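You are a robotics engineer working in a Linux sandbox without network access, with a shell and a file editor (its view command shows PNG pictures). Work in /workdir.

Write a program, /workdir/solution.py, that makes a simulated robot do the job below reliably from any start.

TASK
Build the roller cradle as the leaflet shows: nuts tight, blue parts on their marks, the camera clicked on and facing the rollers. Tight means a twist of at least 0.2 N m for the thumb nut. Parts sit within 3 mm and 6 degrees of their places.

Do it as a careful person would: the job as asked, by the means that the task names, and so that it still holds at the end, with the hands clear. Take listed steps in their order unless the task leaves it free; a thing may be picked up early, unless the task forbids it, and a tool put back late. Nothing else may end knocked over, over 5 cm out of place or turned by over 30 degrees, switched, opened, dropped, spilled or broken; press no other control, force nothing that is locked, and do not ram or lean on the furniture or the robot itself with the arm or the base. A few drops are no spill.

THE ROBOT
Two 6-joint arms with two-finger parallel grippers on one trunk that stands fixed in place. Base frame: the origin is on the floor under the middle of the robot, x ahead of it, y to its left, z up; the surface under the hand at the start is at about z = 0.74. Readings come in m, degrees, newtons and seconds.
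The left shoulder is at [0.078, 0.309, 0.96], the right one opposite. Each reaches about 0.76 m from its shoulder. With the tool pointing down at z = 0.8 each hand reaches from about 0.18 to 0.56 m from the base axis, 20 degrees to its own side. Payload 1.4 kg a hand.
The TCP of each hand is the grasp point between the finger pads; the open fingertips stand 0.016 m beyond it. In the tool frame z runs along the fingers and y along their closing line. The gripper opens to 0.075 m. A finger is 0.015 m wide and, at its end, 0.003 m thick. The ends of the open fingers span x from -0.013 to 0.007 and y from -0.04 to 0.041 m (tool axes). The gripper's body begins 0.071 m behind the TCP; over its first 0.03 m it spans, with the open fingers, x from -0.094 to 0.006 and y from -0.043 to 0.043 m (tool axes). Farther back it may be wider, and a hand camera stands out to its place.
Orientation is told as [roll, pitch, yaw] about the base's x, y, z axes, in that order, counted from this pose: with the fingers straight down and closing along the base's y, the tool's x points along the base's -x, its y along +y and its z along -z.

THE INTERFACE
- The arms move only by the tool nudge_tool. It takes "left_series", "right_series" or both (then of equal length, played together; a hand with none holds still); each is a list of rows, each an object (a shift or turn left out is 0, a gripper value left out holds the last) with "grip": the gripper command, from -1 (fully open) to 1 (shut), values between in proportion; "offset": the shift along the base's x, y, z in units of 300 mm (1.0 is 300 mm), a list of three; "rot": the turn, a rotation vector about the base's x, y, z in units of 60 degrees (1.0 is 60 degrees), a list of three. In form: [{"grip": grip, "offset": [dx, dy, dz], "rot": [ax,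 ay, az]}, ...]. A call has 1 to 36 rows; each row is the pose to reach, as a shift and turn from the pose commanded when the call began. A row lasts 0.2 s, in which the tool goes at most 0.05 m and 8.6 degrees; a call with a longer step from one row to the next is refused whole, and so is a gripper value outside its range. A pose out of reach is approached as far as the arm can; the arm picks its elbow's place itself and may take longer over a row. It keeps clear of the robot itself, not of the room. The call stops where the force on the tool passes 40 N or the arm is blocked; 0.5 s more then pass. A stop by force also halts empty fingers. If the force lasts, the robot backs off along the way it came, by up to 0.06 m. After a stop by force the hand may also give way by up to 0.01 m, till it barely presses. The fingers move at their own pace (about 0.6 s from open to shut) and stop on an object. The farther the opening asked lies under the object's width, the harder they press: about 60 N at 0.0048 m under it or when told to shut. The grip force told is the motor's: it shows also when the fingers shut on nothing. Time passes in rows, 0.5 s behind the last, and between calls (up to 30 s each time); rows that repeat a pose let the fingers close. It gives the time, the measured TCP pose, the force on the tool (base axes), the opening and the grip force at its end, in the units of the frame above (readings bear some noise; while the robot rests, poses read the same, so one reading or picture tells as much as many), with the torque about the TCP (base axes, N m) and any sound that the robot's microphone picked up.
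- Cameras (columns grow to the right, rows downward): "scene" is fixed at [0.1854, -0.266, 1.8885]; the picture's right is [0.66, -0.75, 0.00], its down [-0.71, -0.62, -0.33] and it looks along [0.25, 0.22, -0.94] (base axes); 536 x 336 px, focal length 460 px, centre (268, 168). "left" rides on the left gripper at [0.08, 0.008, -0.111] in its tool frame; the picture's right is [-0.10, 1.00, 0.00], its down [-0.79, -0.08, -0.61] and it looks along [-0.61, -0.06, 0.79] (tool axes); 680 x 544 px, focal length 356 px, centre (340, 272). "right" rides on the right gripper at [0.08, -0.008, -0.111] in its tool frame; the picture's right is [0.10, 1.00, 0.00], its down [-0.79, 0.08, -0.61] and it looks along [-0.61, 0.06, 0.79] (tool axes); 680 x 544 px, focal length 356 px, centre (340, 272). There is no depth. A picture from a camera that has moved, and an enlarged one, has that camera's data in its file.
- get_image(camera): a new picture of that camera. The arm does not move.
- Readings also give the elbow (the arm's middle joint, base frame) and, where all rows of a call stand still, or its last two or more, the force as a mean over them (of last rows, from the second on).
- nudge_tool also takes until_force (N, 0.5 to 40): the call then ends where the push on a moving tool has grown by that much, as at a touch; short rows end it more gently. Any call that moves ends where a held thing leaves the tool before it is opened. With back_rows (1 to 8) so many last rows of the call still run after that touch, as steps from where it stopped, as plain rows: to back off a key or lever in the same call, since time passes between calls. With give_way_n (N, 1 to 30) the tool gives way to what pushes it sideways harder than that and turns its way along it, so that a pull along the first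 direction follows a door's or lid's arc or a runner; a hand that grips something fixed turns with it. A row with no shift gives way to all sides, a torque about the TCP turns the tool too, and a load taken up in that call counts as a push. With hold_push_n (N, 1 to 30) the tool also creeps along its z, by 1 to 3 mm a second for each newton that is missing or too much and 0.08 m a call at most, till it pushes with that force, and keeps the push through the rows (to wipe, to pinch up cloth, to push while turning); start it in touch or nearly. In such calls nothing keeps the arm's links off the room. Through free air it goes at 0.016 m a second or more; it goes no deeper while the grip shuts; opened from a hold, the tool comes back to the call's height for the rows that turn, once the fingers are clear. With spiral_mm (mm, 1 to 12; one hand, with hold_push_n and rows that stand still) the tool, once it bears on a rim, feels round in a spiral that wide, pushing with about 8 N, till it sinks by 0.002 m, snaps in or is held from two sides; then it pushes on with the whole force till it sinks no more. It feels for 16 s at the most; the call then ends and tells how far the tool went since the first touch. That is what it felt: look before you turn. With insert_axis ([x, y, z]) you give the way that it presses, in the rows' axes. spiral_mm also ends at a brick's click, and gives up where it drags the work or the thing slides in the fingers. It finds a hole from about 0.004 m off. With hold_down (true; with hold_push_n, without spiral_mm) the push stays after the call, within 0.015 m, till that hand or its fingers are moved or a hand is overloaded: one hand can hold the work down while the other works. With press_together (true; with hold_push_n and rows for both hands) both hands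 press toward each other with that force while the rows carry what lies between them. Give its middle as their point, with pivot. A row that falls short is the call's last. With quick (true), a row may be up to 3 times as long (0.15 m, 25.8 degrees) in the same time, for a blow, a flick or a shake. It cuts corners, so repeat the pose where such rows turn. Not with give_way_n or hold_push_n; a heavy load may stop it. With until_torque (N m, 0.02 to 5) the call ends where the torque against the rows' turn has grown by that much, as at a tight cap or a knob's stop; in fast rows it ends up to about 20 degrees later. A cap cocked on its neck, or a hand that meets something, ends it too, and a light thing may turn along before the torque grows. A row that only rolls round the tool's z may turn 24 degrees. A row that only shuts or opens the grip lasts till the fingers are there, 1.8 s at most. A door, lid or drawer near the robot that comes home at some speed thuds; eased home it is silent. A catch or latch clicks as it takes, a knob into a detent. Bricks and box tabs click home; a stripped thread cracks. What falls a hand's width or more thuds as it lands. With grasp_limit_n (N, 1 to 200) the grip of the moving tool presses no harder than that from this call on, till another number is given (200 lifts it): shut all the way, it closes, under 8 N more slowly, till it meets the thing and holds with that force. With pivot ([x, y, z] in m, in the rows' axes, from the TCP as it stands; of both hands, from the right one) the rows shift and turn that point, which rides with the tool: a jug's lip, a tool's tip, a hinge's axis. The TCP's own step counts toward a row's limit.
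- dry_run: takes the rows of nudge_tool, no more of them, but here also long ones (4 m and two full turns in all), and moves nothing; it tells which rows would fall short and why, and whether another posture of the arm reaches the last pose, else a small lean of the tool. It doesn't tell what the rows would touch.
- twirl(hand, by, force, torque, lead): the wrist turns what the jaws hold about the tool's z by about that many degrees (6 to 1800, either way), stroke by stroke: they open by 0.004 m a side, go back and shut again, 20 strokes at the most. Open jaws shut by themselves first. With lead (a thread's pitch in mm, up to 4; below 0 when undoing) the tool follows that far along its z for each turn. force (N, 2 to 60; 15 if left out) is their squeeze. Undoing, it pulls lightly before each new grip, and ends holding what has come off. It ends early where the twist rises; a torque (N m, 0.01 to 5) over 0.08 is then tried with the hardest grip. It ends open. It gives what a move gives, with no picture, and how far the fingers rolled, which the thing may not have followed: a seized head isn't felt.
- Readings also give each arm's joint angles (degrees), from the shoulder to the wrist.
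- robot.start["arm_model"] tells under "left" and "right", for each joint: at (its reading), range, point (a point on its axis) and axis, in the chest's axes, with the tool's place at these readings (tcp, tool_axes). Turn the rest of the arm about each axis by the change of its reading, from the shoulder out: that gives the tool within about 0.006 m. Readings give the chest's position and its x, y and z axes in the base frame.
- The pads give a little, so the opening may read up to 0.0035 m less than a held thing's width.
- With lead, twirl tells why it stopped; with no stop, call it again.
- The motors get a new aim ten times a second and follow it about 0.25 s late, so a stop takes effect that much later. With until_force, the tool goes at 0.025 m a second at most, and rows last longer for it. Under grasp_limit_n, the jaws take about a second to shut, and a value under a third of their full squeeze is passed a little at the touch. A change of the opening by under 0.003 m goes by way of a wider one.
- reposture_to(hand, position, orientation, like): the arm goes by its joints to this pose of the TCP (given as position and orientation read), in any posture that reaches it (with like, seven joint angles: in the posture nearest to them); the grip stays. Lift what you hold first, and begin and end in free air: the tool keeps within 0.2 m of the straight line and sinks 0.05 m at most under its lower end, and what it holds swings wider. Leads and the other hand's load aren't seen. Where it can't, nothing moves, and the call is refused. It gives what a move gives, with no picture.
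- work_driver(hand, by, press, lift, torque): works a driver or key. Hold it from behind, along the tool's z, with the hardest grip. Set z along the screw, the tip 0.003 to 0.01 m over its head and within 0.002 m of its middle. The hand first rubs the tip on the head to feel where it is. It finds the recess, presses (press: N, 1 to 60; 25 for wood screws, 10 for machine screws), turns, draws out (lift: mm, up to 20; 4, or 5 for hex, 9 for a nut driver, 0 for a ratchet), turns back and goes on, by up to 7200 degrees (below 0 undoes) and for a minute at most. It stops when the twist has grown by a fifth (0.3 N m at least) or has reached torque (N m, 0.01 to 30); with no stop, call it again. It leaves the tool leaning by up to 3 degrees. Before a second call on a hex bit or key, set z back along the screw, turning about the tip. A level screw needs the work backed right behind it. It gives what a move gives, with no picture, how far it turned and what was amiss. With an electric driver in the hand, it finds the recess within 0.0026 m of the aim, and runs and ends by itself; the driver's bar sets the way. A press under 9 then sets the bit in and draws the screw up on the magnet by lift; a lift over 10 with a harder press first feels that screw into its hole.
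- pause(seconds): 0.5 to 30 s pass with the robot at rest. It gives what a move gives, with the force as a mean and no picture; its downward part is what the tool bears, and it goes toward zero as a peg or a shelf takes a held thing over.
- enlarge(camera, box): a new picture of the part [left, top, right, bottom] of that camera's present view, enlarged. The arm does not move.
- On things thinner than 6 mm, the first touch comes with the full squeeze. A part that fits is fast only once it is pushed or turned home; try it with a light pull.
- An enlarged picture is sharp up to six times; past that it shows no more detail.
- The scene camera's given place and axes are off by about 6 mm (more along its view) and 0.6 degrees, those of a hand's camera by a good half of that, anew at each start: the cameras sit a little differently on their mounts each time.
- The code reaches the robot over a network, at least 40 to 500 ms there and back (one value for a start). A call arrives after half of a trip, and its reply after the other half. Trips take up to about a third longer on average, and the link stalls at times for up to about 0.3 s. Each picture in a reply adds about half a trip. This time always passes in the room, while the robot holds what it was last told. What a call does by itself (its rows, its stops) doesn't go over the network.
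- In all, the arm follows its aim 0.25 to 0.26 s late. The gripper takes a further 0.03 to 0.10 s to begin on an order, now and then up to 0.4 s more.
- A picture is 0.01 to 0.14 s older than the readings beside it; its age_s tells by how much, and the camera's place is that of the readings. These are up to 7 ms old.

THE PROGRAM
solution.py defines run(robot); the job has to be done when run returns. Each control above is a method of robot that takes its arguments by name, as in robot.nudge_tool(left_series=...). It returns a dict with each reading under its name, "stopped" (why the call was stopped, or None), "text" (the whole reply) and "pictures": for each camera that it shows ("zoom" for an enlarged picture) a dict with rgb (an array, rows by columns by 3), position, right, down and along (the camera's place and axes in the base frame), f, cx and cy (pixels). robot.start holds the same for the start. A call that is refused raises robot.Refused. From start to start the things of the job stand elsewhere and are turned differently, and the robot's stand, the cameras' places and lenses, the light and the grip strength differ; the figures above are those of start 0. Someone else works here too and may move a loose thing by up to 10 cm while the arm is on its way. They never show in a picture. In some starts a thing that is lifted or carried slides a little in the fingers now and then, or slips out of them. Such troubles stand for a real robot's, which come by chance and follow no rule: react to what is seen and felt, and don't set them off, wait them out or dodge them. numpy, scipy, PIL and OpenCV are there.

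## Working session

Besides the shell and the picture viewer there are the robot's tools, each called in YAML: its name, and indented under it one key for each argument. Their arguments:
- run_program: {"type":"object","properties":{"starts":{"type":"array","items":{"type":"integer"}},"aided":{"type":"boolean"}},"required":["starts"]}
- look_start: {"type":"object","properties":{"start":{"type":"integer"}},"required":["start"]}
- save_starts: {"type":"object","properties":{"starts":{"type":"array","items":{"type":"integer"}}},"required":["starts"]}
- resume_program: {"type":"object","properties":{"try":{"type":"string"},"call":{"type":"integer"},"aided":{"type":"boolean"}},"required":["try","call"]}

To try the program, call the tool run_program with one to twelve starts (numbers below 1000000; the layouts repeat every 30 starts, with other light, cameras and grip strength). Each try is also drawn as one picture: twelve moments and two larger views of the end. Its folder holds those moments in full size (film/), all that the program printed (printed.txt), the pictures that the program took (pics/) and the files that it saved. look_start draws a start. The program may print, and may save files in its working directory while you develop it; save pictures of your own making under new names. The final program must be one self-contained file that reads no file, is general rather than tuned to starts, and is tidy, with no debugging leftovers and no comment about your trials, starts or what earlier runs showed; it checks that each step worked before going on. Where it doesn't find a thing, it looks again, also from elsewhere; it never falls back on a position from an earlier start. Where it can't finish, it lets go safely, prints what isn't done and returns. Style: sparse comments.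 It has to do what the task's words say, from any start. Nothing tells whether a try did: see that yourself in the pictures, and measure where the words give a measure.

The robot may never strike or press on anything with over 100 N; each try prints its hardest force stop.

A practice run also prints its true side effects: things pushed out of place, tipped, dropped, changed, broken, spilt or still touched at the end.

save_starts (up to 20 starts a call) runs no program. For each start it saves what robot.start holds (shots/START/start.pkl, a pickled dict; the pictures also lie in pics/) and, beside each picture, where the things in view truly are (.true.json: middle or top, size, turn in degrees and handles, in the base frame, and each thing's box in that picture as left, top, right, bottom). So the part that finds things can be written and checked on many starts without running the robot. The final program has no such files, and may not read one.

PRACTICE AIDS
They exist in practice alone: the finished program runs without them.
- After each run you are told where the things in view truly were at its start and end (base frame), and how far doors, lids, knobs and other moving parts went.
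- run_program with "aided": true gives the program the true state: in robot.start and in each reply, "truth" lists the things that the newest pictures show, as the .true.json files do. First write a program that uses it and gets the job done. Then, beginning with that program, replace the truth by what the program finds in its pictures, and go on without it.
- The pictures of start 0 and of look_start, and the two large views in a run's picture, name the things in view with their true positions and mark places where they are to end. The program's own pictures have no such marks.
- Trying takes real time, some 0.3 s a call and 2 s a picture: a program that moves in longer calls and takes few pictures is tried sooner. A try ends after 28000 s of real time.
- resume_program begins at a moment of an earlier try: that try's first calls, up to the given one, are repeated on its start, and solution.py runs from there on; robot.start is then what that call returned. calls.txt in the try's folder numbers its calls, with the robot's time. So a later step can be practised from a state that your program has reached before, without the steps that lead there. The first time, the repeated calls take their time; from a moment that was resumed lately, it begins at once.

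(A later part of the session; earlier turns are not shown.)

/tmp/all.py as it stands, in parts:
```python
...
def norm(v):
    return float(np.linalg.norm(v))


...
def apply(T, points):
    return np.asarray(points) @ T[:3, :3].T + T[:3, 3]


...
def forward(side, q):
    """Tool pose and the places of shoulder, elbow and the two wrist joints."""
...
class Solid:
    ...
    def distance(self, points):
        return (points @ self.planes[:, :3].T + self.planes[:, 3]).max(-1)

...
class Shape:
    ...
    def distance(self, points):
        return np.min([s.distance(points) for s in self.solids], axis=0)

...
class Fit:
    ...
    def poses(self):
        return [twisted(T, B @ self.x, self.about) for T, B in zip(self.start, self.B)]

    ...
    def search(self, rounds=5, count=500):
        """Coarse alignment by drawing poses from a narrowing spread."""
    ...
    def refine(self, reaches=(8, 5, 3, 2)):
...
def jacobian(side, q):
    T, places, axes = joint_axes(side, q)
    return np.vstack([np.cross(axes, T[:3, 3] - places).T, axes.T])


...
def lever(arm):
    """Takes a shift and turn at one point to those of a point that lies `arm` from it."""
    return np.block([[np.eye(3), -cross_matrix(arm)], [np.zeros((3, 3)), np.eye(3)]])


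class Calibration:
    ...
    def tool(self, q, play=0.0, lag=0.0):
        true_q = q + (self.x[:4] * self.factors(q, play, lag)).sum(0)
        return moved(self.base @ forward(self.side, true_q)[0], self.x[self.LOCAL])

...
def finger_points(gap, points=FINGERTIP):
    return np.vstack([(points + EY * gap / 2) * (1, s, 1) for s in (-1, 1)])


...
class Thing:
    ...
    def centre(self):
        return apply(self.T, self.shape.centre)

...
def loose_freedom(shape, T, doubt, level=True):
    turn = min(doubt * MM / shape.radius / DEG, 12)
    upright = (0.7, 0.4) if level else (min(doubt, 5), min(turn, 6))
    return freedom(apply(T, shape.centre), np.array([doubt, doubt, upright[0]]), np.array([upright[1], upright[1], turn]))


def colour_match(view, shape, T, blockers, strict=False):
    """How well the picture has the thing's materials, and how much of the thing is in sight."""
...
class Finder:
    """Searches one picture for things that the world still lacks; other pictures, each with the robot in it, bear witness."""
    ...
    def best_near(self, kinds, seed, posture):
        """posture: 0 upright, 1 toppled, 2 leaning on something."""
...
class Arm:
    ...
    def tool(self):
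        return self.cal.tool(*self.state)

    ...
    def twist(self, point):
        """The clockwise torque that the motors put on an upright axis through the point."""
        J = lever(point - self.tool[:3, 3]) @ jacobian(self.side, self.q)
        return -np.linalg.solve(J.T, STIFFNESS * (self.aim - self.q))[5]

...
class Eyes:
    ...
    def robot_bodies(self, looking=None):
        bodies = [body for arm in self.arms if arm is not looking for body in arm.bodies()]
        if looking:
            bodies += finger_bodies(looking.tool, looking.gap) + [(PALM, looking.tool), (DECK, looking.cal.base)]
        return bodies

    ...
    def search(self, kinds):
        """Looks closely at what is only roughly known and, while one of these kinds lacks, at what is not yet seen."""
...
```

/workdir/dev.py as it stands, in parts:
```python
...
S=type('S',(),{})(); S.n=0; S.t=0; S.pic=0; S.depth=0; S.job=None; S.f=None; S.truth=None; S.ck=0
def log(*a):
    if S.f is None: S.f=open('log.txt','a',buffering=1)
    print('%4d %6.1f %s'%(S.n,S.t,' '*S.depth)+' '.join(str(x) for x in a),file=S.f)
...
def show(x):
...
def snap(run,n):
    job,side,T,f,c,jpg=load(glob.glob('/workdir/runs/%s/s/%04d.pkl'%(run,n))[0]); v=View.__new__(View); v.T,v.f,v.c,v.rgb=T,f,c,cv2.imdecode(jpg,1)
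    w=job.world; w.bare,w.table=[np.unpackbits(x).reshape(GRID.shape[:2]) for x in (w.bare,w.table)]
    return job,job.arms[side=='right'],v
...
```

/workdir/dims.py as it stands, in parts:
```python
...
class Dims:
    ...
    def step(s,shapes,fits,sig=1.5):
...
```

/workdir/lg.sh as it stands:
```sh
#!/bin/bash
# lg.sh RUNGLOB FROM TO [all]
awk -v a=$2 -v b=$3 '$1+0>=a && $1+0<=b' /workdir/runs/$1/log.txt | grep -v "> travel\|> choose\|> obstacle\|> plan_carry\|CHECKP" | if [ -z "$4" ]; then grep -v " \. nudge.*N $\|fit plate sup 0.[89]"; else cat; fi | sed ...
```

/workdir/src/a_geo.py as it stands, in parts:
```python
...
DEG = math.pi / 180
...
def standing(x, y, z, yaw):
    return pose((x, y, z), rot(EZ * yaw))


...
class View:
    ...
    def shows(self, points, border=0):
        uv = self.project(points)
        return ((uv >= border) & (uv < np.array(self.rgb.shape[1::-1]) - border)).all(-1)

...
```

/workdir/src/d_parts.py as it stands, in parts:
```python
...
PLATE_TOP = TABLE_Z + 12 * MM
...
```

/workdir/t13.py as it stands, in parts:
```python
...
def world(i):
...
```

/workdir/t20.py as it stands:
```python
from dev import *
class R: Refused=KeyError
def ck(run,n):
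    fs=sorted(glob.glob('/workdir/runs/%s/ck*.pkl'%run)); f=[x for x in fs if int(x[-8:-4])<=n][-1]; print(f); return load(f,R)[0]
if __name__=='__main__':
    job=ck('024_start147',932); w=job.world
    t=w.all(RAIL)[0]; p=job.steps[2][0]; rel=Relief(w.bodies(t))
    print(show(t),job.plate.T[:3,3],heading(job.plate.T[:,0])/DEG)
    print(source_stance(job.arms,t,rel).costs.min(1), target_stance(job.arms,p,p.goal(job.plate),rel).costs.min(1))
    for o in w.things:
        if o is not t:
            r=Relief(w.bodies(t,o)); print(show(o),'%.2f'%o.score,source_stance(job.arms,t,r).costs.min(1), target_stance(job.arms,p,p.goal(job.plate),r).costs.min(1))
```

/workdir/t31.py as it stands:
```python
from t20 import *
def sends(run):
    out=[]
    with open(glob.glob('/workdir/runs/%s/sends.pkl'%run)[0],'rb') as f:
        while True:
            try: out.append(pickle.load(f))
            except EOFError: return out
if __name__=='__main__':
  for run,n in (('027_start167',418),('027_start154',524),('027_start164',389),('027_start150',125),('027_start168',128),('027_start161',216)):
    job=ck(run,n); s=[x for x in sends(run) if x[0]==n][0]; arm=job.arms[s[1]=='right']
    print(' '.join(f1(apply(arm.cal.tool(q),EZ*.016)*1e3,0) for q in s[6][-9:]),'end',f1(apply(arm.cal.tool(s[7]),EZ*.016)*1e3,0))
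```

View /workdir/v/a.png

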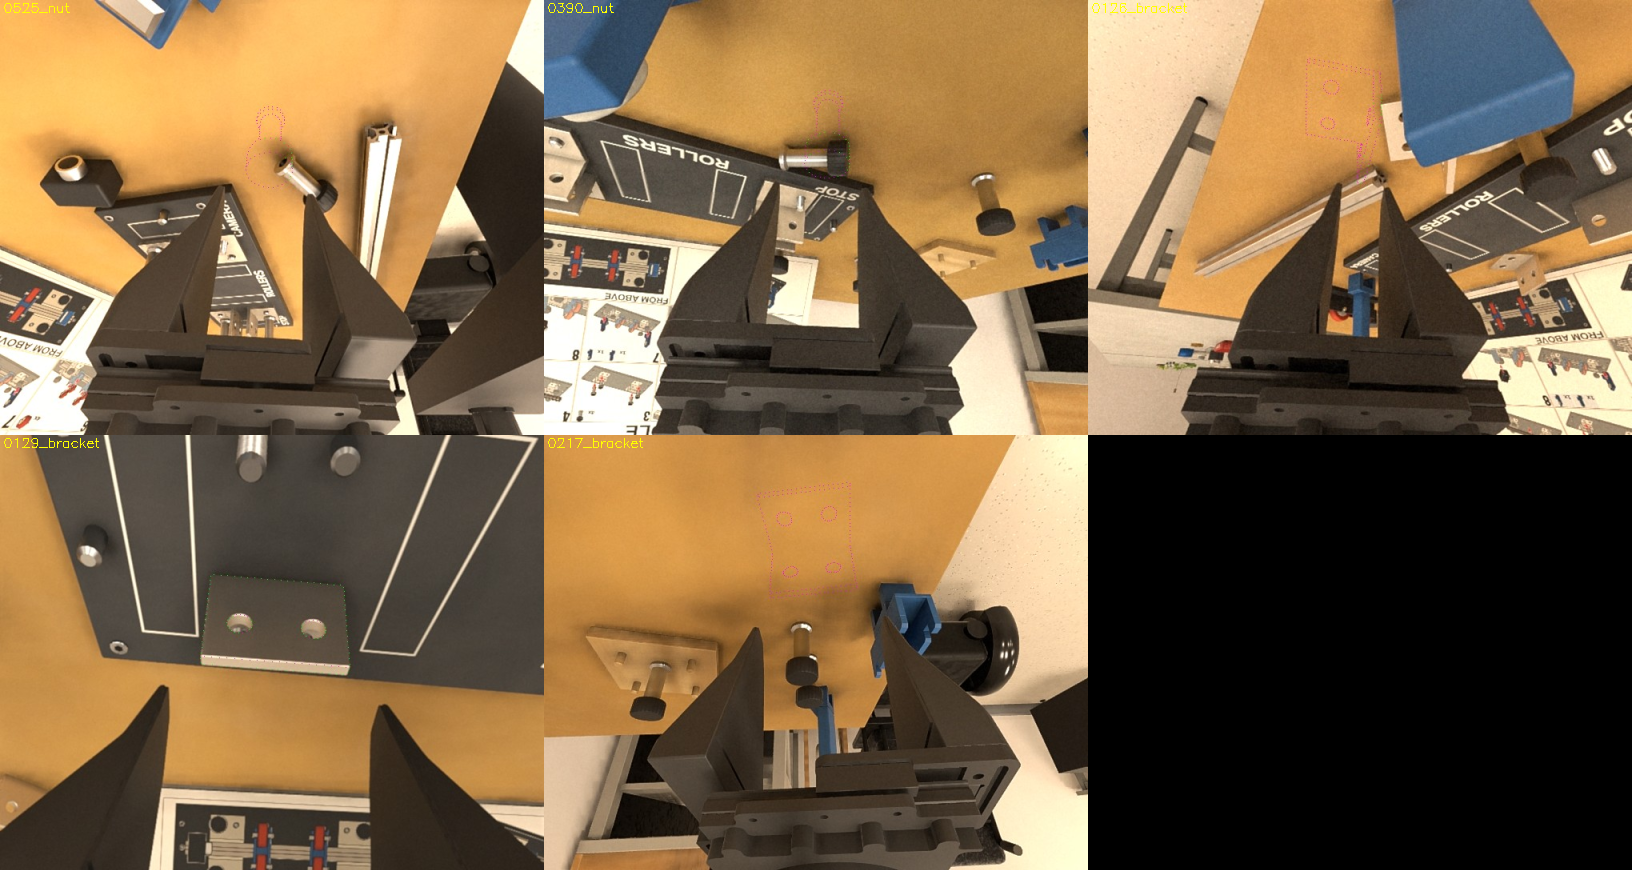

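```bash
cd /workdir && cat > t32.py <<'E'
from t31 import *
for run,n,c in (('027_start167',418,(379,412)),('027_start154',524,(343,-280)),('027_start164',389,(357,-4))):
    job=ck(run,n); nut=min(job.world.all(NUT),key=lambda t:norm(t.centre[:2]*1e3-c))
    for s in sends(run):
        if n-12<=s[0]<=n or (run[-3:]=='167' and 66<s[0]<n):
            arm=job.arms[s[1]=='right']; pts=np.vstack([HAND_POINTS,finger_points(.042),finger_points(.042,FINGER_ROOT)])
            path=np.vstack([np.linspace(a,b,4) for a,b in zip([s[4]]+list(s[6]),s[6])])
            d=[nut.shape.distance(apply(inv(nut.T)@arm.cal.tool(q),pts)).min() for q in path]
            if min(d)<.06: print(run,s[0],s[1],'%.0f'%(min(d)*1e3),[x for x in s[11] if x not in('g','move','st')])
E
cd /tmp/w; python3 /workdir/t32.py; cd /workdir; grep -h -B6 "TROUBLE.*not where" runs/024_*/log.txt | grep "> pick\|TROUBLE\|thud\|> accept" | cut -c1-130 | head -40
```

```text
/workdir/runs/027_start167/ck0415.pkl
027_start167 70 left 7 ['advance', 'set_down', 'travel', 'glide']
027_start167 72 left 6 ['nmv', 'next_move', 'advance', 'set_down', 'glide']
027_start167 73 left 7 ['next_move', 'advance', 'set_down', 'press']
027_start167 74 left 7 ['next_move', 'advance', 'set_down', 'let_go']
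027_start167 75 left 7 ['next_move', 'advance', 'set_down', 'let_go', 'grip']
027_start167 76 left 7 ['advance', 'set_down', 'let_go', 'rise', 'glide']
027_start167 78 left 19 ['advance', 'pick', 'take_hold', 'travel', 'glide']
027_start167 146 left 50 ['next_move', 'advance', 'pick', 'take_hold', 'glide']
027_start167 148 left 46 ['advance', 'pick', 'take_hold', 'settle']
027_start167 149 left 53 ['advance', 'pick', 'take_hold', 'settle']
027_start167 150 left 54 ['nmv', 'next_move', 'advance', 'pick', 'take_hold', 'grip']
027_start167 151 left 56 ['next_move', 'advance', 'pick', 'rise', 'glide']
027_start167 418 left 19 ['advance', 'pick', 'take_hold', 'travel', 'glide']
/workdir/runs/027_start154/ck0520.pkl
027_start154 513 left 7 ['advance', 'set_down', 'travel', 'glide']
027_start154 515 left 5 ['nmv', 'next_move', 'advance', 'set_down', 'glide']
027_start154 516 left 4 ['next_move', 'advance', 'set_down', 'press']
027_start154 517 left 6 ['next_move', 'advance', 'set_down', 'let_go']
027_start154 518 left 6 ['next_move', 'advance', 'set_down', 'let_go', 'grip']
027_start154 519 left 6 ['advance', 'set_down', 'let_go', 'rise', 'glide']
027_start154 522 left 10 ['take_hold', 'travel', 'park', 'travel', 'glide']
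027_start154 524 right 19 ['advance', 'pick', 'take_hold', 'travel', 'glide']
/workdir/runs/027_start164/ck0386.pkl
027_start164 377 left 20 ['assemble', 'nmv', 'next_move', 'advance', 'screw', 'grip']
027_start164 378 left 15 ['nmv', 'next_move', 'advance', 'screw', 'stroke']
027_start164 380 left 30 ['next_move', 'advance', 'screw', 'settle']
027_start164 381 left 33 ['next_move', 'advance', 'screw', 'tighten', 'grip']
027_start164 382 left 20 ['next_move', 'advance', 'screw', 'tighten']
027_start164 383 left 20 ['next_move', 'advance', 'screw', 'let_go']
027_start164 384 left 20 ['next_move', 'advance', 'screw', 'let_go', 'grip']
027_start164 385 left 20 ['advance', 'screw', 'let_go', 'rise', 'glide']
027_start164 387 left 35 ['take_hold', 'travel', 'park', 'travel', 'glide']
027_start164 389 right 18 ['advance', 'pick', 'take_hold', 'travel', 'glide']
 885 1841.8  > pick <thumb nut [755 243 767]> <carry left 5.0 w26 o36 lean 56 to [368 70 740]>
 887 1848.2   TROUBLE the thumb nut is not where it was
 908 1874.3  > pick <thumb nut [738 245 766]> <carry left 3.7 w26 o42 lean 50 to [368 70 740]>
 910 1881.6   TROUBLE the thumb nut is not where it was
 931 1907.5  > pick <thumb nut [738 245 766]> <carry left 3.8 w26 o42 lean 50 to [368 70 740]>
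 933 1914.7   TROUBLE the thumb nut is not where it was
 954 1937.2  > pick <thumb nut [739 246 766]> <carry left 3.8 w26 o42 lean 50 to [368 70 740]>
 956 1943.6   TROUBLE the thumb nut is not where it was
 145  229.3   TROUBLE the bracket is not where it was
 477 1034.6  > pick <thumb nut [527 188 766]> <carry left 6.2 w14 o30 lean -30 to [387 462 767]>
 479 1058.1   TROUBLE the thumb nut is not where it was
 500 1092.8  > pick <thumb nut [527 188 766]> <carry left 6.2 w14 o30 lean -30 to [492 497 767]>
 502 1116.4   TROUBLE the thumb nut is not where it was
 521 1148.5  > pick <thumb nut [527 188 766]> <carry left 6.2 w14 o30 lean -30 to [492 497 767]>
 523 1172.3   TROUBLE the thumb nut is not where it was
 542 1204.8  > pick <thumb nut [527 188 766]> <carry left 6.2 w14 o30 lean -30 to [492 497 767]>
 544 1231.2   TROUBLE the thumb nut is not where it was
 563 1263.8  > pick <thumb nut [527 188 766]> <carry left 6.2 w14 o30 lean -30 to [492 497 767]>
 565 1289.5   TROUBLE the thumb nut is not where it was
 584 1321.8  > pick <thumb nut [527 188 766]> <carry left 6.2 w14 o30 lean -30 to [492 497 767]>
 586 1347.9   TROUBLE the thumb nut is not where it was
 605 1380.2  > pick <thumb nut [527 188 766]> <carry left 6.2 w14 o30 lean -30 to [492 497 767]>
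 607 1407.7   TROUBLE the thumb nut is not where it was
 626 1440.6  > pick <thumb nut [527 188 766]> <carry left 6.2 w14 o30 lean -30 to [492 497 767]>
 628 1467.8   TROUBLE the thumb nut is not where it was
 647 1500.8  > pick <thumb nut [527 188 766]> <carry left 6.2 w14 o30 lean -30 to [492 497 767]>
 649 1527.4   TROUBLE the thumb nut is not where it was
 668 1560.0  > pick <thumb nut [527 188 766]> <carry left 6.2 w14 o30 lean -30 to [492 497 767]>
 670 1586.2   TROUBLE the thumb nut is not where it was
 121  191.2   TROUBLE the bracket is not where it was
 464  996.2   TROUBLE the thumb nut is not where it was
 487 1053.0   TROUBLE the thumb nut is not where it was
 510 1110.5   TROUBLE the thumb nut is not where it was
 533 1167.7   TROUBLE the thumb nut is not where it was
 556 1224.5   TROUBLE the thumb nut is not where it was
 579 1282.3   TROUBLE the thumb nut is not where it was
 602 1340.6   TROUBLE the thumb nut is not where it was
 625 1398.2   TROUBLE the thumb nut is not where it was
 648 1456.0   TROUBLE the thumb nut is not where it was
 690 1301.4   TROUBLE the rail is not where it was
```

```bash
cd /workdir && for r in runs/027_*; do echo -n "${r: -3}: "; grep "< twist\|> tighten\|> screw" $r/log.txt | awk '{if($4=="screw")printf "|| "; else if($4=="tighten")printf "T%s ",$1; else printf "%.2f ",$5}'; echo; done; grep -n "> screw" runs/027_start152/log.txt
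```

```text
150: || T469 2.88 || T601 2.12 || T753 0.60 || T850 0.53 
152: || T334 1.94 || T454 0.06 0.14 0.12 0.13 0.11 0.13 0.10 0.13 0.17 0.09 0.14 0.10 0.13 0.13 0.12 0.11 0.12 0.15 0.12 0.11 0.13 T480 0.11 0.11 0.16 0.10 0.09 0.18 0.16 0.18 0.24 0.26 0.34 0.47 || T572 0.27 0.38 0.48 || T689 0.59 
154: || T273 0.30 0.39 0.50 || T371 0.80 || T474 0.74 || T625 0.81 
157: || T275 0.37 0.47 || T385 0.45 || T488 0.39 0.38 0.57 || T610 0.59 
159: || T304 0.15 0.17 0.13 0.21 0.21 0.21 0.25 0.22 0.17 0.22 0.20 0.20 0.23 0.24 0.12 0.14 0.17 0.16 0.17 0.13 0.16 T329 0.12 0.03 0.06 0.10 0.05 0.15 0.16 0.19 0.27 0.32 0.42 0.51 || T455 0.55 || T541 0.53 || T618 0.32 0.52 
161: || T452 1.30 || T614 4.15 || T695 0.32 0.44 0.52 || T804 0.34 0.45 0.55 
162: || T433 1.63 || T624 4.51 || T718 0.63 || T847 0.48 
163: || T332 0.61 || T419 0.51 || T514 0.29 0.43 0.51 || T610 0.48 
164: || T380 3.77 || T473 0.34 0.40 0.50 || T607 2.44 || T717 0.84 
165: || T366 1.65 || T494 1.95 || T584 0.18 0.26 0.08 -0.04 0.22 0.12 0.09 0.10 0.15 0.10 -0.05 0.00 0.12 0.16 0.08 0.11 0.05 0.08 0.16 0.16 0.17 T610 0.22 0.26 0.28 0.45 0.48 || T720 0.57 
167: || T314 0.26 0.38 0.46 || T409 0.90 || T500 0.35 0.31 0.37 0.35 0.41 0.48 || T636 0.61 
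168: || T346 3.90 || T454 0.53 || T548 0.23 0.21 0.19 0.21 0.24 0.29 0.30 0.29 0.31 0.28 0.28 0.25 0.53 || T687 0.43 0.25 0.44 0.46 
433: 233  363.9  > screw <thumb nut [524 47 790]>
691: 384  755.5  > screw <thumb nut [525 -168 790]>
976: 521  983.6  > screw <thumb nut [453 47 790]>
1187: 633 1200.0  > screw <thumb nut [454 -169 789]>
```

```bash
cd /workdir && cat > t33.py <<'E'
from t31 import *
import re
for run in sorted(glob.glob('/workdir/runs/027_*')):
    run=run.split('/')[-1]; L={int(l[:4]):l for l in open('/workdir/runs/%s/log.txt'%run) if ' . nudge' in l}
    ss=[s for s in sends(run) if 'tighten' in s[11]]
    for a,b in zip(ss,ss[1:]+[None]):
        if 'grip' in a[11]: g=a
        if b is None or b[0]!=a[0]+1:
            print(run[-3:],a[0],a[1][0],'q',f1(a[7]/DEG,0),'dev',f1((a[6][-1]-a[7])/DEG),'cmd',f1((a[6][-1]-g[7])/DEG,0),L[a[0]][L[a[0]].index('F'):].strip())
E
cd /tmp/w; python3 /workdir/t33.py; cat /workdir/src/b_kin.py
```

```text
150 471 l q [-37 60 65 15 40 -37] dev [0.3 -0.5 1.0 -0.9 -2.0 1.6] cmd [1 -5 11 -12 -5 9] F [2 -3 1] Tz 0.17 gap 25.4 60N
150 603 r q [6 57 58 49 27 -69] dev [0.0 -0.6 1.2 -1.2 -0.2 1.3] cmd [0 -4 7 -8 -1 9] F [9 1 1] Tz 0.08 gap 25.1 60N
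150 755 l q [-36 58 56 48 22 -48] dev [0.2 -0.0 0.1 -0.6 -0.9 1.8] cmd [1 -3 7 -7 -3 9] F [3 -4 1] Tz 0.22 gap 25.2 60N
150 852 r q [18 46 79 53 -1 -101] dev [0.1 0.2 -0.6 0.4 -0.3 1.1] cmd [0 1 -2 1 -0 8] F [-4 -0 1] Tz 0.06 gap 25.4 61N
152 336 l q [-36 57 62 44 43 -65] dev [0.2 -0.2 0.5 -0.9 -1.0 1.5] cmd [0 -6 13 -14 -2 11] F [3 -2 1] Tz 0.16 gap 25.1 54N
152 476 r q [17 61 50 60 -1 3] dev [-0.1 -0.1 0.0 0.0 0.2 0.8] cmd [-2 0 -0 -9 -11 86] F [-3 -1 1] Tz 0.08 gap 25.1 54N
152 493 r q [17 61 50 62 5 -33] dev [-0.2 -0.1 0.0 -0.2 -0.2 2.7] cmd [-1 -0 0 -7 -5 52] F [-1 -2 1] Tz 0.33 gap 25.1 54N
152 576 l q [-29 55 60 69 10 -95] dev [0.0 0.1 -0.0 -0.5 0.1 2.7] cmd [0 0 -0 -3 0 16] F [-2 -1 -0] Tz 0.38 gap 25.1 54N
152 691 r q [25 41 88 52 0 -102] dev [0.0 0.3 -0.7 0.6 -0.2 1.4] cmd [0 1 -2 1 -0 8] F [0 -1 -0] Tz 0.00 gap 25.1 54N
154 277 l q [-28 56 58 65 9 -93] dev [-0.0 0.0 -0.0 -0.5 0.1 2.8] cmd [-0 0 -0 -3 0 16] F [-3 2 0] Tz 0.50 gap 25.0 60N
154 373 r q [24 46 79 57 -1 -101] dev [-0.1 0.5 -0.7 0.2 -0.0 1.9] cmd [-0 2 -3 1 0 8] F [-4 -2 -0] Tz 0.26 gap 25.0 60N
154 476 l q [-28 40 89 50 -1 -100] dev [0.0 0.2 -0.8 0.6 -0.0 1.8] cmd [-0 1 -2 1 0 8] F [-2 0 0] Tz 0.23 gap 25.3 60N
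154 627 r q [28 32 103 46 -1 -101] dev [-0.0 0.4 -0.8 0.4 -0.0 2.4] cmd [-0 1 -2 1 0 8] F [-1 -0 1] Tz 0.20 gap 25.3 60N
157 278 l q [-21 53 64 66 6 -96] dev [0.0 0.4 -0.5 0.0 0.0 2.0] cmd [0 1 -2 -0 0 12] F [0 -0 0] Tz 0.22 gap 25.5 58N
157 387 r q [27 51 69 62 6 -100] dev [-0.1 0.4 -0.4 -0.1 0.1 1.9] cmd [0 1 -1 -0 0 8] F [-8 -5 0] Tz 0.30 gap 25.3 58N
157 492 l q [-22 39 93 51 1 -94] dev [-0.0 0.3 -0.8 0.7 -0.1 1.4] cmd [0 2 -4 2 0 16] F [-1 0 -0] Tz 0.06 gap 25.5 58N
157 612 r q [34 36 97 48 1 -102] dev [-0.0 0.2 -0.8 0.5 -0.1 1.8] cmd [0 1 -2 1 -0 8] F [-2 -2 -0] Tz 0.19 gap 25.5 58N
159 326 l q [-37 56 59 59 5 -22] dev [0.1 -0.0 0.1 -0.4 -0.1 0.9] cmd [-1 -0 1 -13 -6 87] F [-3 1 -0] Tz 0.08 gap 25.3 53N
159 342 l q [-36 56 59 63 10 -60] dev [-0.0 -0.0 0.1 -0.7 0.0 2.8] cmd [-0 0 0 -9 -1 52] F [-0 -1 -1] Tz 0.34 gap 25.1 53N
159 457 r q [20 33 102 46 1 -103] dev [0.1 0.2 -0.4 -0.1 -0.2 2.2] cmd [0 1 -2 0 -0 8] F [-4 -2 0] Tz 0.28 gap 25.0 53N
159 543 l q [-38 41 89 53 2 -102] dev [-0.0 0.3 -0.8 0.6 -0.1 1.4] cmd [0 1 -2 1 -0 8] F [-2 2 0] Tz 0.08 gap 25.4 53N
159 621 r q [25 20 121 38 1 -96] dev [-0.1 0.4 -0.7 0.6 -0.4 1.4] cmd [0 2 -3 1 -0 13] F [0 -0 0] Tz 0.07 gap 25.4 53N
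161 454 l q [-27 57 62 37 34 -49] dev [0.1 -0.2 0.5 -0.7 -0.8 1.1] cmd [0 -5 10 -10 -3 9] F [3 -3 2] Tz 0.23 gap 25.3 54N
161 616 r q [12 57 63 35 39 -51] dev [0.3 -0.7 1.4 -1.8 -1.3 1.8] cmd [1 -6 12 -13 -3 10] F [5 0 1] Tz 0.26 gap 25.0 55N
161 699 l q [-22 57 56 68 9 -97] dev [-0.0 0.1 -0.1 -0.4 0.1 2.9] cmd [0 0 -0 -3 0 16] F [2 -2 -0] Tz 0.42 gap 25.0 54N
161 808 r q [24 60 51 72 10 -94] dev [0.1 -0.2 0.4 -0.7 -0.1 2.9] cmd [0 -0 0 -3 1 16] F [2 0 2] Tz 0.36 gap 25.5 53N
162 435 l q [-22 57 62 42 34 -56] dev [0.1 -0.3 0.7 -0.9 -0.8 0.7] cmd [0 -5 11 -12 -2 10] F [6 -4 0] Tz 0.05 gap 25.2 51N
162 626 r q [16 58 62 31 42 -50] dev [0.1 -0.8 1.4 -1.6 -1.2 2.1] cmd [1 -6 12 -13 -3 11] F [5 1 2] Tz 0.26 gap 24.9 51N
162 720 l q [-13 51 68 62 2 -102] dev [0.1 0.3 -0.6 0.1 0.1 1.9] cmd [0 1 -2 -0 0 8] F [-5 1 0] Tz 0.25 gap 24.9 51N
162 849 r q [29 61 49 68 13 -95] dev [-0.1 -0.2 0.3 -0.2 -0.1 1.9] cmd [0 -0 0 -1 0 8] F [4 2 1] Tz 0.20 gap 25.5 51N
163 334 r q [30 60 52 66 16 -69] dev [0.0 -0.3 0.3 -0.5 -0.1 2.1] cmd [0 -1 2 -3 -1 8] F [6 2 1] Tz 0.26 gap 25.5 50N
163 421 r q [10 42 86 55 2 -103] dev [-0.1 0.5 -0.7 0.3 -0.1 1.2] cmd [0 1 -2 0 0 8] F [-4 -0 1] Tz 0.12 gap 25.2 50N
163 518 l q [-42 59 53 70 10 -94] dev [0.0 0.2 -0.7 0.2 -0.1 3.0] cmd [-0 0 -1 -2 0 16] F [0 -1 1] Tz 0.41 gap 25.5 50N
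163 612 r q [12 28 109 45 2 -103] dev [-0.1 0.4 -0.7 0.6 -0.1 1.4] cmd [0 1 -2 1 -0 8] F [-0 1 -0] Tz 0.05 gap 25.5 50N
164 382 l q [-40 59 64 33 45 -53] dev [0.2 -0.6 1.0 -1.2 -1.6 1.7] cmd [1 -6 12 -14 -4 10] F [0 -2 0] Tz 0.11 gap 24.9 51N
164 477 r q [12 55 60 66 10 -95] dev [0.1 -0.0 0.2 -0.6 -0.2 2.7] cmd [0 -0 0 -3 0 16] F [2 -0 1] Tz 0.39 gap 25.2 52N
164 609 l q [-39 59 54 64 25 -72] dev [0.1 -0.5 1.3 -1.8 -0.5 2.3] cmd [0 -3 6 -7 -1 8] F [2 -2 2] Tz 0.21 gap 25.2 51N
164 719 r q [19 36 96 48 -0 -103] dev [-0.1 0.6 -0.9 0.6 0.1 2.2] cmd [0 1 -2 1 0 8] F [-1 -1 0] Tz 0.24 gap 25.5 50N
165 368 l q [-32 58 57 50 27 -60] dev [0.1 -0.4 0.8 -1.1 -0.4 1.2] cmd [0 -3 7 -8 -2 9] F [3 -3 1] Tz 0.14 gap 24.8 55N
165 496 r q [12 59 55 64 25 -78] dev [0.0 -0.7 1.0 -1.0 -0.4 2.0] cmd [0 -3 6 -6 -1 9] F [4 1 1] Tz 0.15 gap 25.2 55N
165 606 l q [-30 57 57 60 2 -23] dev [-0.0 -0.2 0.2 -0.1 -0.1 1.3] cmd [-2 7 -14 -0 -3 86] F [-4 2 0] Tz 0.10 gap 25.3 55N
165 616 l q [-28 52 67 60 5 -86] dev [0.0 -0.0 -0.0 -0.6 -0.0 2.7] cmd [0 2 -4 -1 0 24] F [-3 1 -0] Tz 0.41 gap 25.3 56N
165 722 r q [24 42 86 55 1 -104] dev [0.0 0.5 -0.7 0.5 -0.1 1.4] cmd [0 1 -2 1 -0 8] F [-1 1 0] Tz 0.08 gap 25.3 54N
167 318 l q [-28 57 56 68 9 -96] dev [-0.1 -0.0 0.3 -0.9 0.1 2.5] cmd [-0 -0 0 -3 1 16] F [-2 1 0] Tz 0.31 gap 25.6 51N
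167 411 r q [23 45 81 56 1 -104] dev [-0.0 0.5 -1.0 0.6 -0.0 2.5] cmd [0 1 -3 1 -0 8] F [0 1 0] Tz 0.19 gap 25.3 51N
167 507 l q [-28 43 84 53 -1 -83] dev [0.1 0.3 -0.5 0.1 -0.1 1.1] cmd [0 4 -7 3 0 28] F [-4 1 -0] Tz 0.09 gap 25.6 51N
167 638 r q [28 32 104 46 1 -103] dev [-0.2 0.3 -0.7 0.5 -0.1 2.1] cmd [0 1 -1 0 0 8] F [-1 -1 -0] Tz 0.24 gap 25.3 50N
168 348 r q [21 57 60 46 38 -64] dev [0.1 -0.6 1.3 -1.6 -0.7 1.9] cmd [0 -5 11 -12 -2 10] F [4 0 1] Tz 0.18 gap 24.9 58N
168 456 r q [8 52 66 62 6 -104] dev [0.0 0.2 -0.7 0.2 -0.0 2.0] cmd [0 1 -2 0 0 8] F [-3 -1 0] Tz 0.23 gap 25.5 59N
168 562 r q [35 57 58 62 5 -55] dev [-0.1 0.6 -1.3 1.0 0.1 1.1] cmd [-0 6 -11 1 -1 56] F [1 1 1] Tz 0.05 gap 25.5 58N
168 692 r q [12 37 94 49 1 -87] dev [-0.1 0.5 -0.6 0.4 -0.1 0.7] cmd [0 3 -5 2 -0 20] F [-3 -1 0] Tz 0.06 gap 25.1 58N


# ---------------------------------------------------------------- the arms' kinematics

ARM_BASE = {'left': np.array([0.06, 0.3, 0.96]), 'right': np.array([0.06, -0.3, 0.96])}
SHOULDER, UPPER, FORE, FORE_BEND, WRIST = 0.02, 0.264, 0.25224, 13.765 * DEG, 0.074
TCP_OFFSET = np.array([0.044, 0, 0.1663])
# swing, shoulder, elbow, wrist pitch, wrist yaw, roll
LIMITS = np.array([[-140, 140], [-88, 118], [15, 175], [-88, 88], [-88, 88], [-118, 118]]) * DEG


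def forward(side, q):
    """Tool pose and the places of shoulder, elbow and the two wrist joints."""
    out = np.array([math.cos(q[0]), math.sin(q[0]), 0])
    across = np.array([-out[1], out[0], 0])

    def link(a):
        return math.sin(a) * out + math.cos(a) * EZ

    pitch = q[1] + q[2] + q[3]
    joints = np.cumsum([ARM_BASE[side] + SHOULDER * out, UPPER * link(q[1]),
                        FORE * link(q[1] + q[2] - FORE_BEND), WRIST * link(pitch)], axis=0)
    z = math.cos(q[4]) * link(pitch) + math.sin(q[4]) * across
    y0 = math.cos(q[4]) * across - math.sin(q[4]) * link(pitch)
    x0 = link(pitch + math.pi / 2)
    c, s = math.cos(q[5]), math.sin(q[5])
    R = np.array([c * x0 + s * y0, c * y0 - s * x0, z]).T
    return pose(joints[3] + R @ TCP_OFFSET, R), joints


def hand_points(side, q, points):
    """Where points of the tool's frame lie for many sets of joint angles."""
    def turn(a, b, angle):
        return a * np.cos(angle) - b * np.sin(angle), a * np.sin(angle) + b * np.cos(angle)

    q, (x, y, z) = q.T[..., None], (points + TCP_OFFSET).T
    x, y = turn(x, y, q[5])
    z, y = turn(z, y, q[4])
    for length, angle in ((WRIST, q[3] + FORE_BEND), (FORE, q[2] - FORE_BEND), (UPPER, q[1])):
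        z, x = turn(z + length, x, angle)
    return np.stack([*turn(x + SHOULDER, y, q[0]), z], -1) + ARM_BASE[side]


def inverse(side, T):
    """Joint angles for tool poses (..., 4, 4) and their least distance from a limit, negative if out of reach."""
    x, z = T[..., :3, 0], T[..., :3, 2]
    w = T[..., :3, 3] - T[..., :3, :3] @ TCP_OFFSET - ARM_BASE[side]
    swing = np.arctan2(w[..., 1], w[..., 0])
    c, s = np.cos(swing), np.sin(swing)
    pitch = (np.arctan2(z[..., 0] * c + z[..., 1] * s, z[..., 2]) + 1) % (2 * math.pi) - 1
    yaw = np.arcsin(np.clip(z[..., 1] * c - z[..., 0] * s, -1, 1))
    x_out, x_across = x[..., 0] * c + x[..., 1] * s, x[..., 1] * c - x[..., 0] * s
    sp, cp = np.sin(pitch), np.cos(pitch)
    roll = np.arctan2(np.cos(yaw) * x_across - np.sin(yaw) * (x_out * sp + x[..., 2] * cp), x_out * cp - x[..., 2] * sp)
    r, h = np.hypot(w[..., 0], w[..., 1]) - SHOULDER - WRIST * sp, w[..., 2] - WRIST * cp
    stretch = (r * r + h * h - UPPER ** 2 - FORE ** 2) / (2 * UPPER * FORE)
    bend = np.arccos(np.clip(stretch, -1, 1))
    shoulder = np.arctan2(r, h) - np.arctan2(FORE * np.sin(bend), UPPER + FORE * np.cos(bend))
    q = np.stack([swing, shoulder, bend + FORE_BEND, pitch - shoulder - bend - FORE_BEND, yaw, roll], -1)
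    room = np.minimum(q - LIMITS[:, 0], LIMITS[:, 1] - q).min(-1)
    return q, room - np.maximum(stretch - 1, 0)
```

```bash
cd /workdir && cat > t34.py <<'E'
from t31 import *
import re
def tw(side,q,aim,sm=0.15):
    T=forward(side,q)[0]
    J=lever(T[:3,:3]@TIP)@jacobian(side,q)
    A=np.vstack([J.T/(STIFFNESS*FRICTION)[:,None],np.eye(6)[3:5]/sm])
    return -np.linalg.lstsq(A,np.append((aim-q)/FRICTION,(0,0)),rcond=None)[0][5]
for run in sorted(glob.glob('/workdir/runs/%s_*'%sys.argv[1])):
    run=run.split('/')[-1]; L={int(l[:4]):l for l in open('/workdir/runs/%s/log.txt'%run) if ' . nudge' in l}
    print(run[-3:],end=': ')
    ss=[s for s in sends(run) if 'tighten' in s[11]]
    for i,s in enumerate(ss):
        if 'grip' in s[11]: print('|',end=' '); continue
        if i+3<len(ss) and ss[i+3][0]==s[0]+3 and s[0]%5: continue
        print('%.0f/%.0f'%(100*tw(s[1],s[7],s[6][-1]),100*float(re.search('Tz (\\S+)',L[s[0]])[1])),end=' ')
    print()
E
cd /tmp/w; python3 /workdir/t34.py 027; cd /workdir; W=150 ./lg.sh 027_start152 672 696 all | grep -v "fit plate" 
```

```text
150: | 58/17 | 31/8 | 39/22 | 18/6 
152: | 43/16 | 11/3 9/3 12/5 12/6 11/3 14/8 | 10/4 24/15 26/19 34/24 47/33 | 27/23 38/35 47/38 | 22/0 
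154: | 31/21 39/25 50/50 | 32/26 | 30/23 | 40/20 
157: | 25/15 33/22 | 33/30 | 20/10 16/3 23/6 | 30/19 
159: | 13/0 13/2 9/7 16/6 12/4 15/8 | 7/6 31/19 39/25 49/34 | 38/28 | 22/8 | 15/5 22/7 
161: | 30/23 | 57/26 | 31/20 43/33 51/42 | 32/25 42/30 52/36 
162: | 23/5 | 65/26 | 32/25 | 35/20 
163: | 38/26 | 19/12 | 28/23 43/36 51/41 | 22/5 
164: | 58/11 | 32/20 37/28 47/39 | 49/21 | 37/24 
165: | 28/14 | 42/15 | 17/8 13/7 11/6 18/10 20/8 21/10 | 30/27 39/28 48/41 | 22/8 
167: | 26/19 39/26 47/31 | 41/19 | 13/4 16/4 17/9 | 35/24 
168: | 54/18 | 35/23 | 11/8 11/3 10/4 9/7 17/5 | 9/7 16/7 12/6 
 672 1291.4 . nudge r 19 [460.4 -160.2 809.6] F [-2 -0 -0] Tz -0.03 gap 39.1 0N 
 673 1292.4 . nudge r 2 [461.6 -157.9 811.6] F [1 -1 1] Tz -0.05 gap 39.1 0N 
 673 1292.4 settle 1 [3.1 1.7 3.4 0.3 -0.8 0.3] -> [1.9 -0.8 1.2 -0.3 -0.3 -0.1] 
 674 1293.5 . nudge r 1 [461.8 -157.3 811.7] F [-0 1 -0] Tz -0.02 gap 25.7 9N 
 674 1293.5 > stroke right
 675 1304.9 . nudge r 36 [464.5 -161.4 811.4] F [6 2 0] Tz 0.08 gap 25.4 9N 
 676 1306.3 . nudge r 4 [463.3 -159.8 810.4] F [-2 -0 2] Tz -0.01 gap 25.4 8N 
 677 1307.4 . nudge r 1 [463.4 -160.1 810.6] F [1 -0 1] Tz 0.01 gap 38.4 0N 
 677 1307.4 > stroke right
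 678 1311.8 . nudge r 19 [462.8 -158.8 809.2] F [0 -0 0] Tz -0.01 gap 38.4 0N 
 679 1312.9 . nudge r 2 [462.5 -159.1 809.9] F [-3 -1 0] Tz 0.04 gap 38.4 0N 
 680 1313.9 . nudge r 2 [463.4 -159.1 811.4] F [0 -0 -0] Tz 0.01 gap 38.4 0N 
 680 1313.9 settle 2 [0.8 0.3 3.0 0.2 -0.5 0.3] -> [0.1 0.5 0.6 0.1 -0.3 0.2] 
 681 1315.1 . nudge r 1 [463.2 -158.8 811.5] F [-1 -1 -0] Tz 0.00 gap 25.7 14N 
 681 1315.1 > stroke right
 682 1317.0 . nudge r 36 [463.3 -157.3 811.9] F [2 1 1] Tz -0.02 gap 25.7 15N STOP stopped in row 5 (right hand): the torque grew by the amount asked;
 683 1317.8 . repos r 0 [463.1 -157.6 811.8] F [-0 -1 -0] Tz -0.01 gap 25.7 14N 
 683 1317.8 < stroke stopped in row 5 (right hand): the torque grew by the amount asked; the commanded pose is now the measured one 
 684 1318.9 . nudge r 1 [463.2 -157.7 811.9] F [-0 0 1] Tz -0.02 gap 38.7 0N 
 684 1318.9 > stroke right
 685 1320.3 . nudge r 4 [461.8 -159.6 808.0] F [2 2 0] Tz -0.04 gap 38.7 0N 
 686 1320.3 fit nut sup 0.76 seen 64 d [-0.1 0.1 0.3 0.1 0.1 -0.2] x2 0
 687 1321.7 . nudge r 2 [464.9 -158.2 813.9] F [1 1 1] Tz 0.04 gap 38.7 0N 
 688 1322.7 . nudge r 2 [462.3 -160.0 810.4] F [1 1 -1] Tz 0.00 gap 38.7 0N 
 689 1323.7 . nudge r 2 [463.3 -161.2 810.8] F [-2 -1 -0] Tz 0.01 gap 38.7 0N 
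 689 1323.7 settle 3 [2.7 -0.5 4.6 0.3 -0.6 0.0] -> [1.1 1.1 1.5 0.1 -0.3 0.2] 
 689 1323.7 > tighten right 4.014
 690 1324.8 . nudge r 1 [464.0 -159.7 811.0] F [-2 -1 -0] Tz 0.03 gap 25.1 54N 
 691 1325.8 . nudge r 2 [463.6 -158.9 811.0] F [0 -1 -0] Tz 0.00 gap 25.1 54N 
 691 1325.8 > twist right
 691 1325.8 < twist 0.5904 
 691 1325.8 < tighten True 
 691 1325.8 > let_go right 0.039
 692 1326.6 . nudge r 1 [463.9 -159.0 811.0] F [1 -0 0] Tz -0.03 gap 25.1 54N 
 693 1327.7 . nudge r 1 [463.9 -159.2 811.0] F [0 1 -0] Tz -0.04 gap 39.1 0N 
 694 1329.5 . nudge r 6 [462.9 -161.0 837.5] F [1 1 0] Tz 0.00 gap 39.1 0N 
 694 1329.5 < screw right 
 694 1329.5 > accept right <thumb nut [453 -168 782]> <at thumb nut [108 -36]>
 695 1329.5 fit nut sup 0.86 seen 49 d [-0.4 0.4 -0.2 -0.1 -0.1 -1.4] x2 0
 695 1329.5 BUILT <at thumb nut [108 -36]> [-0.3 -0.3 -0.2 0.1 -0.1 -0.0]
 695 1329.5 > advance <at rail [0 0]>
 695 1329.5 < choose <rail [388 -105 748]> 
 695 1329.5 < plan_carry <carry right 2.3 w20 o36 lean 20 to [489 -60 752]> 
 695 1329.5 > pick <rail [388 -105 748]> <carry right 2.3 w20 o36 lean 20 to [489 -60 752]>
 696 1334.1 . nudge r 9 [398.1 -101.0 796.5] F [0 1 -0] Tz 0.00 gap 36.0 0N 
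```

```bash
cd /workdir
cat > t35.py <<'E'
from t20 import *
def rescan(run,ns,c,kinds=[NUT,CAMERA],z=.778):
    rec=[]
    for n in ns:
        job,arm,v=snap(run,n); S.job=job; w=job.world
        job.see(arm,v,[job.plate]+[t for t in w.things if t.built and v.shows(t.centre)])
        w.things=[t for t in w.things if not(t.kind in kinds and norm(t.centre[:2]-c)<.03)]
        f=Finder(w,v,job.robot_bodies(arm),rec); rec=rec[-2:]+[(v,f.robot)]
        for p in range(3):
            print(n,p,['%s %.2f tilt %.0f'%(show(t),t.score,math.acos(t.T[2,2])/DEG) for t in sorted(f.best_near(kinds,np.append(c,z),p),key=lambda t:-t.score)[:2]])
    return job,f,v
if __name__=='__main__':
    for ns in ((96,98),(110,112)):
        job,f,v=rescan('027_start161',ns,np.array([.553,-.098]),[NUT])
        T=standing(.553,-.098,PLATE_TOP,0); ims=[]
        for view,robot in f.witnesses+[(v,f.robot)]:
            fit=Fit(view,[(NUT.shape,T)],[(loose_freedom(NUT.shape,T,3),[0])],robot).search().refine(); P=fit.poses()[0]
            print(P[:3,3],fit.support,colour_match(view,NUT.shape,P,robot,True),colour_match(view,NUT.shape,P,robot))
E
cd /tmp/w; python3 /workdir/t35.py; cd /workdir; ./lg.sh 027_start161 155 170 | grep "pick\|nut"; sed -n 1,60p src/d_parts.py | grep -A6 "def nut_shape"; grep -n "class View" -A75 src/a_geo.py
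```

```text
96 0 ['<thumb nut [555 -100 778]> 0.61 tilt 0']
96 1 ['<thumb nut [598 -72 764]> 0.37 tilt 85', '<thumb nut [593 -80 764]> 0.32 tilt 85']
96 2 ['<thumb nut [562 -98 784]> 0.00 tilt 33', '<thumb nut [568 -97 786]> 0.00 tilt 50']
98 0 ['<thumb nut [556 -100 776]> 0.65 tilt 0']
98 1 ['<thumb nut [572 -115 763]> 0.21 tilt 85', '<thumb nut [605 -96 764]> 0.19 tilt 85']
98 2 ['<thumb nut [563 -99 784]> 0.76 tilt 35', '<thumb nut [569 -102 785]> 0.67 tilt 50']
[ 0.5552 -0.1003  0.7516] [0.7593] (0.6531153321266174, 1.0) (0.6531153321266174, 1.0)
[ 0.5554 -0.1004  0.7513] [0.8167] (0.6219284534454346, 1.0) (0.6219284534454346, 1.0)
110 0 ['<thumb nut [555 -100 778]> 0.62 tilt 0']
110 1 ['<thumb nut [589 -70 764]> 0.34 tilt 85', '<thumb nut [603 -90 764]> 0.28 tilt 85']
110 2 ['<thumb nut [562 -98 784]> 0.00 tilt 33']
112 0 ['<thumb nut [556 -100 776]> 0.64 tilt 0']
112 1 ['<thumb nut [600 -80 765]> 0.20 tilt 85', '<thumb nut [571 -107 764]> 0.19 tilt 85']
112 2 ['<thumb nut [562 -99 786]> 0.82 tilt 37', '<thumb nut [565 -99 789]> 0.80 tilt 47']
[ 0.5551 -0.1003  0.7515] [0.7369] (0.6577898859977722, 1.0) (0.6577898859977722, 1.0)
[ 0.5553 -0.1003  0.7513] [0.7647] (0.6296942830085754, 1.0) (0.6296942830085754, 1.0)
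 157 437.8 < obstacle <thumb nut [562 -100 787]> 
 157 437.8 > pick <thumb nut [562 -100 787]> <carry right 0.8 w26 o42 lean 34 to [380 -410 740]>
 159 466.1 fit nut sup 0.65 seen 28 d [3.9 2.4 -0.9 3.0 -10.8 0.9] x2 6
 163 470.5 fit nut sup 0.41 seen 60 d [1.7 0.5 -2.2 -0.7 1.7 1.1] x2 1
 169 477.0 fit nut sup 0.36 seen 52 d [0.0 0.1 -0.1 -0.2 0.8 -0.1] x2 0
 169 477.0 fit nut sup 0.46 seen 63 d [-10.9 -2.3 -9.1 -8.1 35.1 0.9] x2 13
def nut_shape():
    return Shape([lathe((0, 0, 0), 2, [(39.0, 13.1), (52, 13.1)], BLACK, 28),
                  lathe((0, 0, 0), 2, [(5.4, 6.95), (39.0, 6.95)], METAL),
                  lathe((0, 0, 0), 2, [(0, 9.4), (3.25, 9.4), (5.4, 6.95)], METAL)], [(circle((0, 0, 0), 2, 3.7), -EZ)])


def rail_shape():
90:class View:
91-    """A picture with the pose T of its camera (right, down, along)."""
92-
93-    def __init__(self, picture):
94-        u, _, vt = np.linalg.svd(np.array([picture['right'], picture['down'], picture['along']], float).T)
95-        self.T = pose(picture['position'], u @ vt)
96-        self.f = float(picture['f'])
97-        self.c = np.array([picture['cx'], picture['cy']], float) - 0.5
98-        self.rgb = np.asarray(picture['rgb'])
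99-
100-    def project(self, points):
101-        p = (np.asarray(points) - self.T[:3, 3]) @ self.T[:3, :3]
102-        return p[..., :2] / np.maximum(p[..., 2:], 1e-3) * self.f + self.c
103-
104-    def rays(self, pixels):
105-        d = (np.asarray(pixels, float) - self.c) / self.f
106-        return d @ self.T[:3, :2].T + self.T[:3, 2]
107-
108-    def at_height(self, pixels, z):
109-        d = self.rays(pixels)
110-        return self.T[:3, 3] + d * ((z - self.T[2, 3]) / np.minimum(d[..., 2:], -1e-3))
111-
112-    def shows(self, points, border=0):
113-        uv = self.project(points)
114-        return ((uv >= border) & (uv < np.array(self.rgb.shape[1::-1]) - border)).all(-1)
115-
116-    @cached_property
117-    def tones(self):
118-        level = max(float(np.percentile(self.rgb[::8, ::8], 80)), 1)
119-        return cv2.GaussianBlur(np.sqrt(self.rgb.astype(np.float32) / level + 0.03), (0, 0), 0.7)
120-
121-    @cached_property
122-    def colours(self):
123-        """How much each pixel looks like each material, judged against the table's wood."""
124-        r, g, b = np.log(cv2.GaussianBlur(self.rgb, (0, 0), 0.8).astype(np.float32) + 6).transpose(2, 0, 1)
125-        wood = (r - g > 0.08) & (r - g < 0.58) & (g - b > 0.4)
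126-        r0, g0, b0 = [float(np.median(c[wood][::7])) for c in (r, g, b)] if wood.mean() > 0.01 else (5.1, 4.8, 4.1)
127-        grey, light = 1 - (r - b) / (r0 - b0), np.exp(r - r0)
128-        red, blue = ramp(r - g - r0 + g0, 0.25, 0.42), ramp(grey, 1.15, 1.4)
129-        black = ramp(light - 0.3 * ramp(grey, 0.2, 0.7), 0.36, 0.24) * (1 - blue) * (1 - red)
130-        plain = (1 - blue) * (1 - red) * (1 - black)
131-        pale = plain * ramp(grey, 0.09, 0.17) * ramp(grey, 0.45, 0.35) * ramp(light, 0.7, 0.9)
132-        wood = plain * ramp(np.abs(grey), 0.2, 0.1) * ramp(np.abs(r - g - r0 + g0), 0.12, 0.06)
133-        return np.dstack([wood, pale, black, plain * ramp(grey, 0.2, 0.5), blue, red])
134-
135-    def cut(self, point, reach, size):
136-        """A square view of `size` pixels that reaches so far to each side of the point."""
137-        half = int(min(reach * self.f / max((point - self.T[:3, 3]) @ self.T[:3, 2], 0.05), 700)) + 2
138-        corner = np.round(self.project(point)).astype(int) - half
139-        columns, rows = (np.clip(c + np.arange(2 * half), 0, n - 1) for c, n in zip(corner, self.rgb.shape[1::-1]))
140-        part = copy.copy(self)
141-        for name in ('rgb', 'tones', 'colours'):
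142-            layers = getattr(self, name)[rows][:, columns]
143-            setattr(part, name, np.dstack([cv2.resize(layers[..., k:k + 3], (size, size), interpolation=cv2.INTER_AREA)
144-                                           for k in range(0, layers.shape[2], 3)]))
145-        part.f, part.c = self.f * size / (2 * half), (self.c - corner + 0.5) * size / (2 * half) - 0.5
146-        return part
```

```bash
cd /workdir && cat > t36.py <<'E'
from t20 import *
import re
for run in sorted(glob.glob('/workdir/runs/02[47]_*')):
    run=run.split('/')[-1]; held=None; first=0
    for l in open('/workdir/runs/%s/log.txt'%run):
        m=re.search('> pick <([a-z ]+) \\[',l)
        if m: kind=m[1].split()[-1]; held=None; ph='pick'
        if re.search('> (seat|set_down)',l): held=kind; first=0
        if '> let_go' in l: held=None
        m=re.search('fit (\\w+) sup (\\S+) seen (\\d+) d \\[(.*)\\]',l)
        if m and held==m[1]:
            d=np.array(m[4].split(),float); first=first or int(l[:4])
            if (norm(d[:3])>4 or norm(d[3:])>5 or float(m[2])<.6) and int(m[3])>35 and held!='rail': print(run[-3:],l[:4],'first' if first==int(l[:4]) else '     ',m[0])
E
cd /tmp/w; python3 /workdir/t36.py | head -70
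```

```text
132  112 first fit bracket sup 0.35 seen 90 d [0.6 -0.8 -0.8 2.0 -1.5 -1.4]
132  112 first fit bracket sup 0.91 seen 105 d [-0.4 0.4 -26.0 0.4 19.7 -0.0]
152  996 first fit stop sup 0.80 seen 150 d [-1.0 0.3 -5.2 0.2 0.4 0.6]
152 1067 first fit camera sup 0.42 seen 51 d [0.2 1.4 3.6 -1.0 -0.7 -0.1]
152 1067 first fit camera sup 0.96 seen 67 d [-0.0 2.4 -17.2 0.5 0.2 -0.3]
161  171 first fit nut sup 0.77 seen 59 d [-1.7 -0.0 3.1 -0.2 10.4 0.4]
162   95 first fit bracket sup 0.45 seen 79 d [-1.2 0.8 0.7 1.4 8.9 0.4]
162   95 first fit bracket sup 0.57 seen 61 d [-2.8 0.5 8.2 -0.2 20.1 -1.7]
162  100 first fit bracket sup 0.14 seen 59 d [-0.1 -0.6 -0.2 -3.6 -0.4 1.5]
162  100 first fit bracket sup 0.82 seen 111 d [-0.3 -27.4 -4.9 -2.7 -0.9 -5.0]
165  104 first fit bracket sup 0.92 seen 128 d [-0.2 -0.5 -8.1 -1.9 0.1 -0.1]
165  156 first fit bracket sup 0.83 seen 136 d [0.0 -0.6 -5.4 -2.8 -0.1 0.2]
165  832 first fit saddle sup 0.92 seen 108 d [-0.5 0.0 -4.9 -0.1 -0.9 0.0]
```

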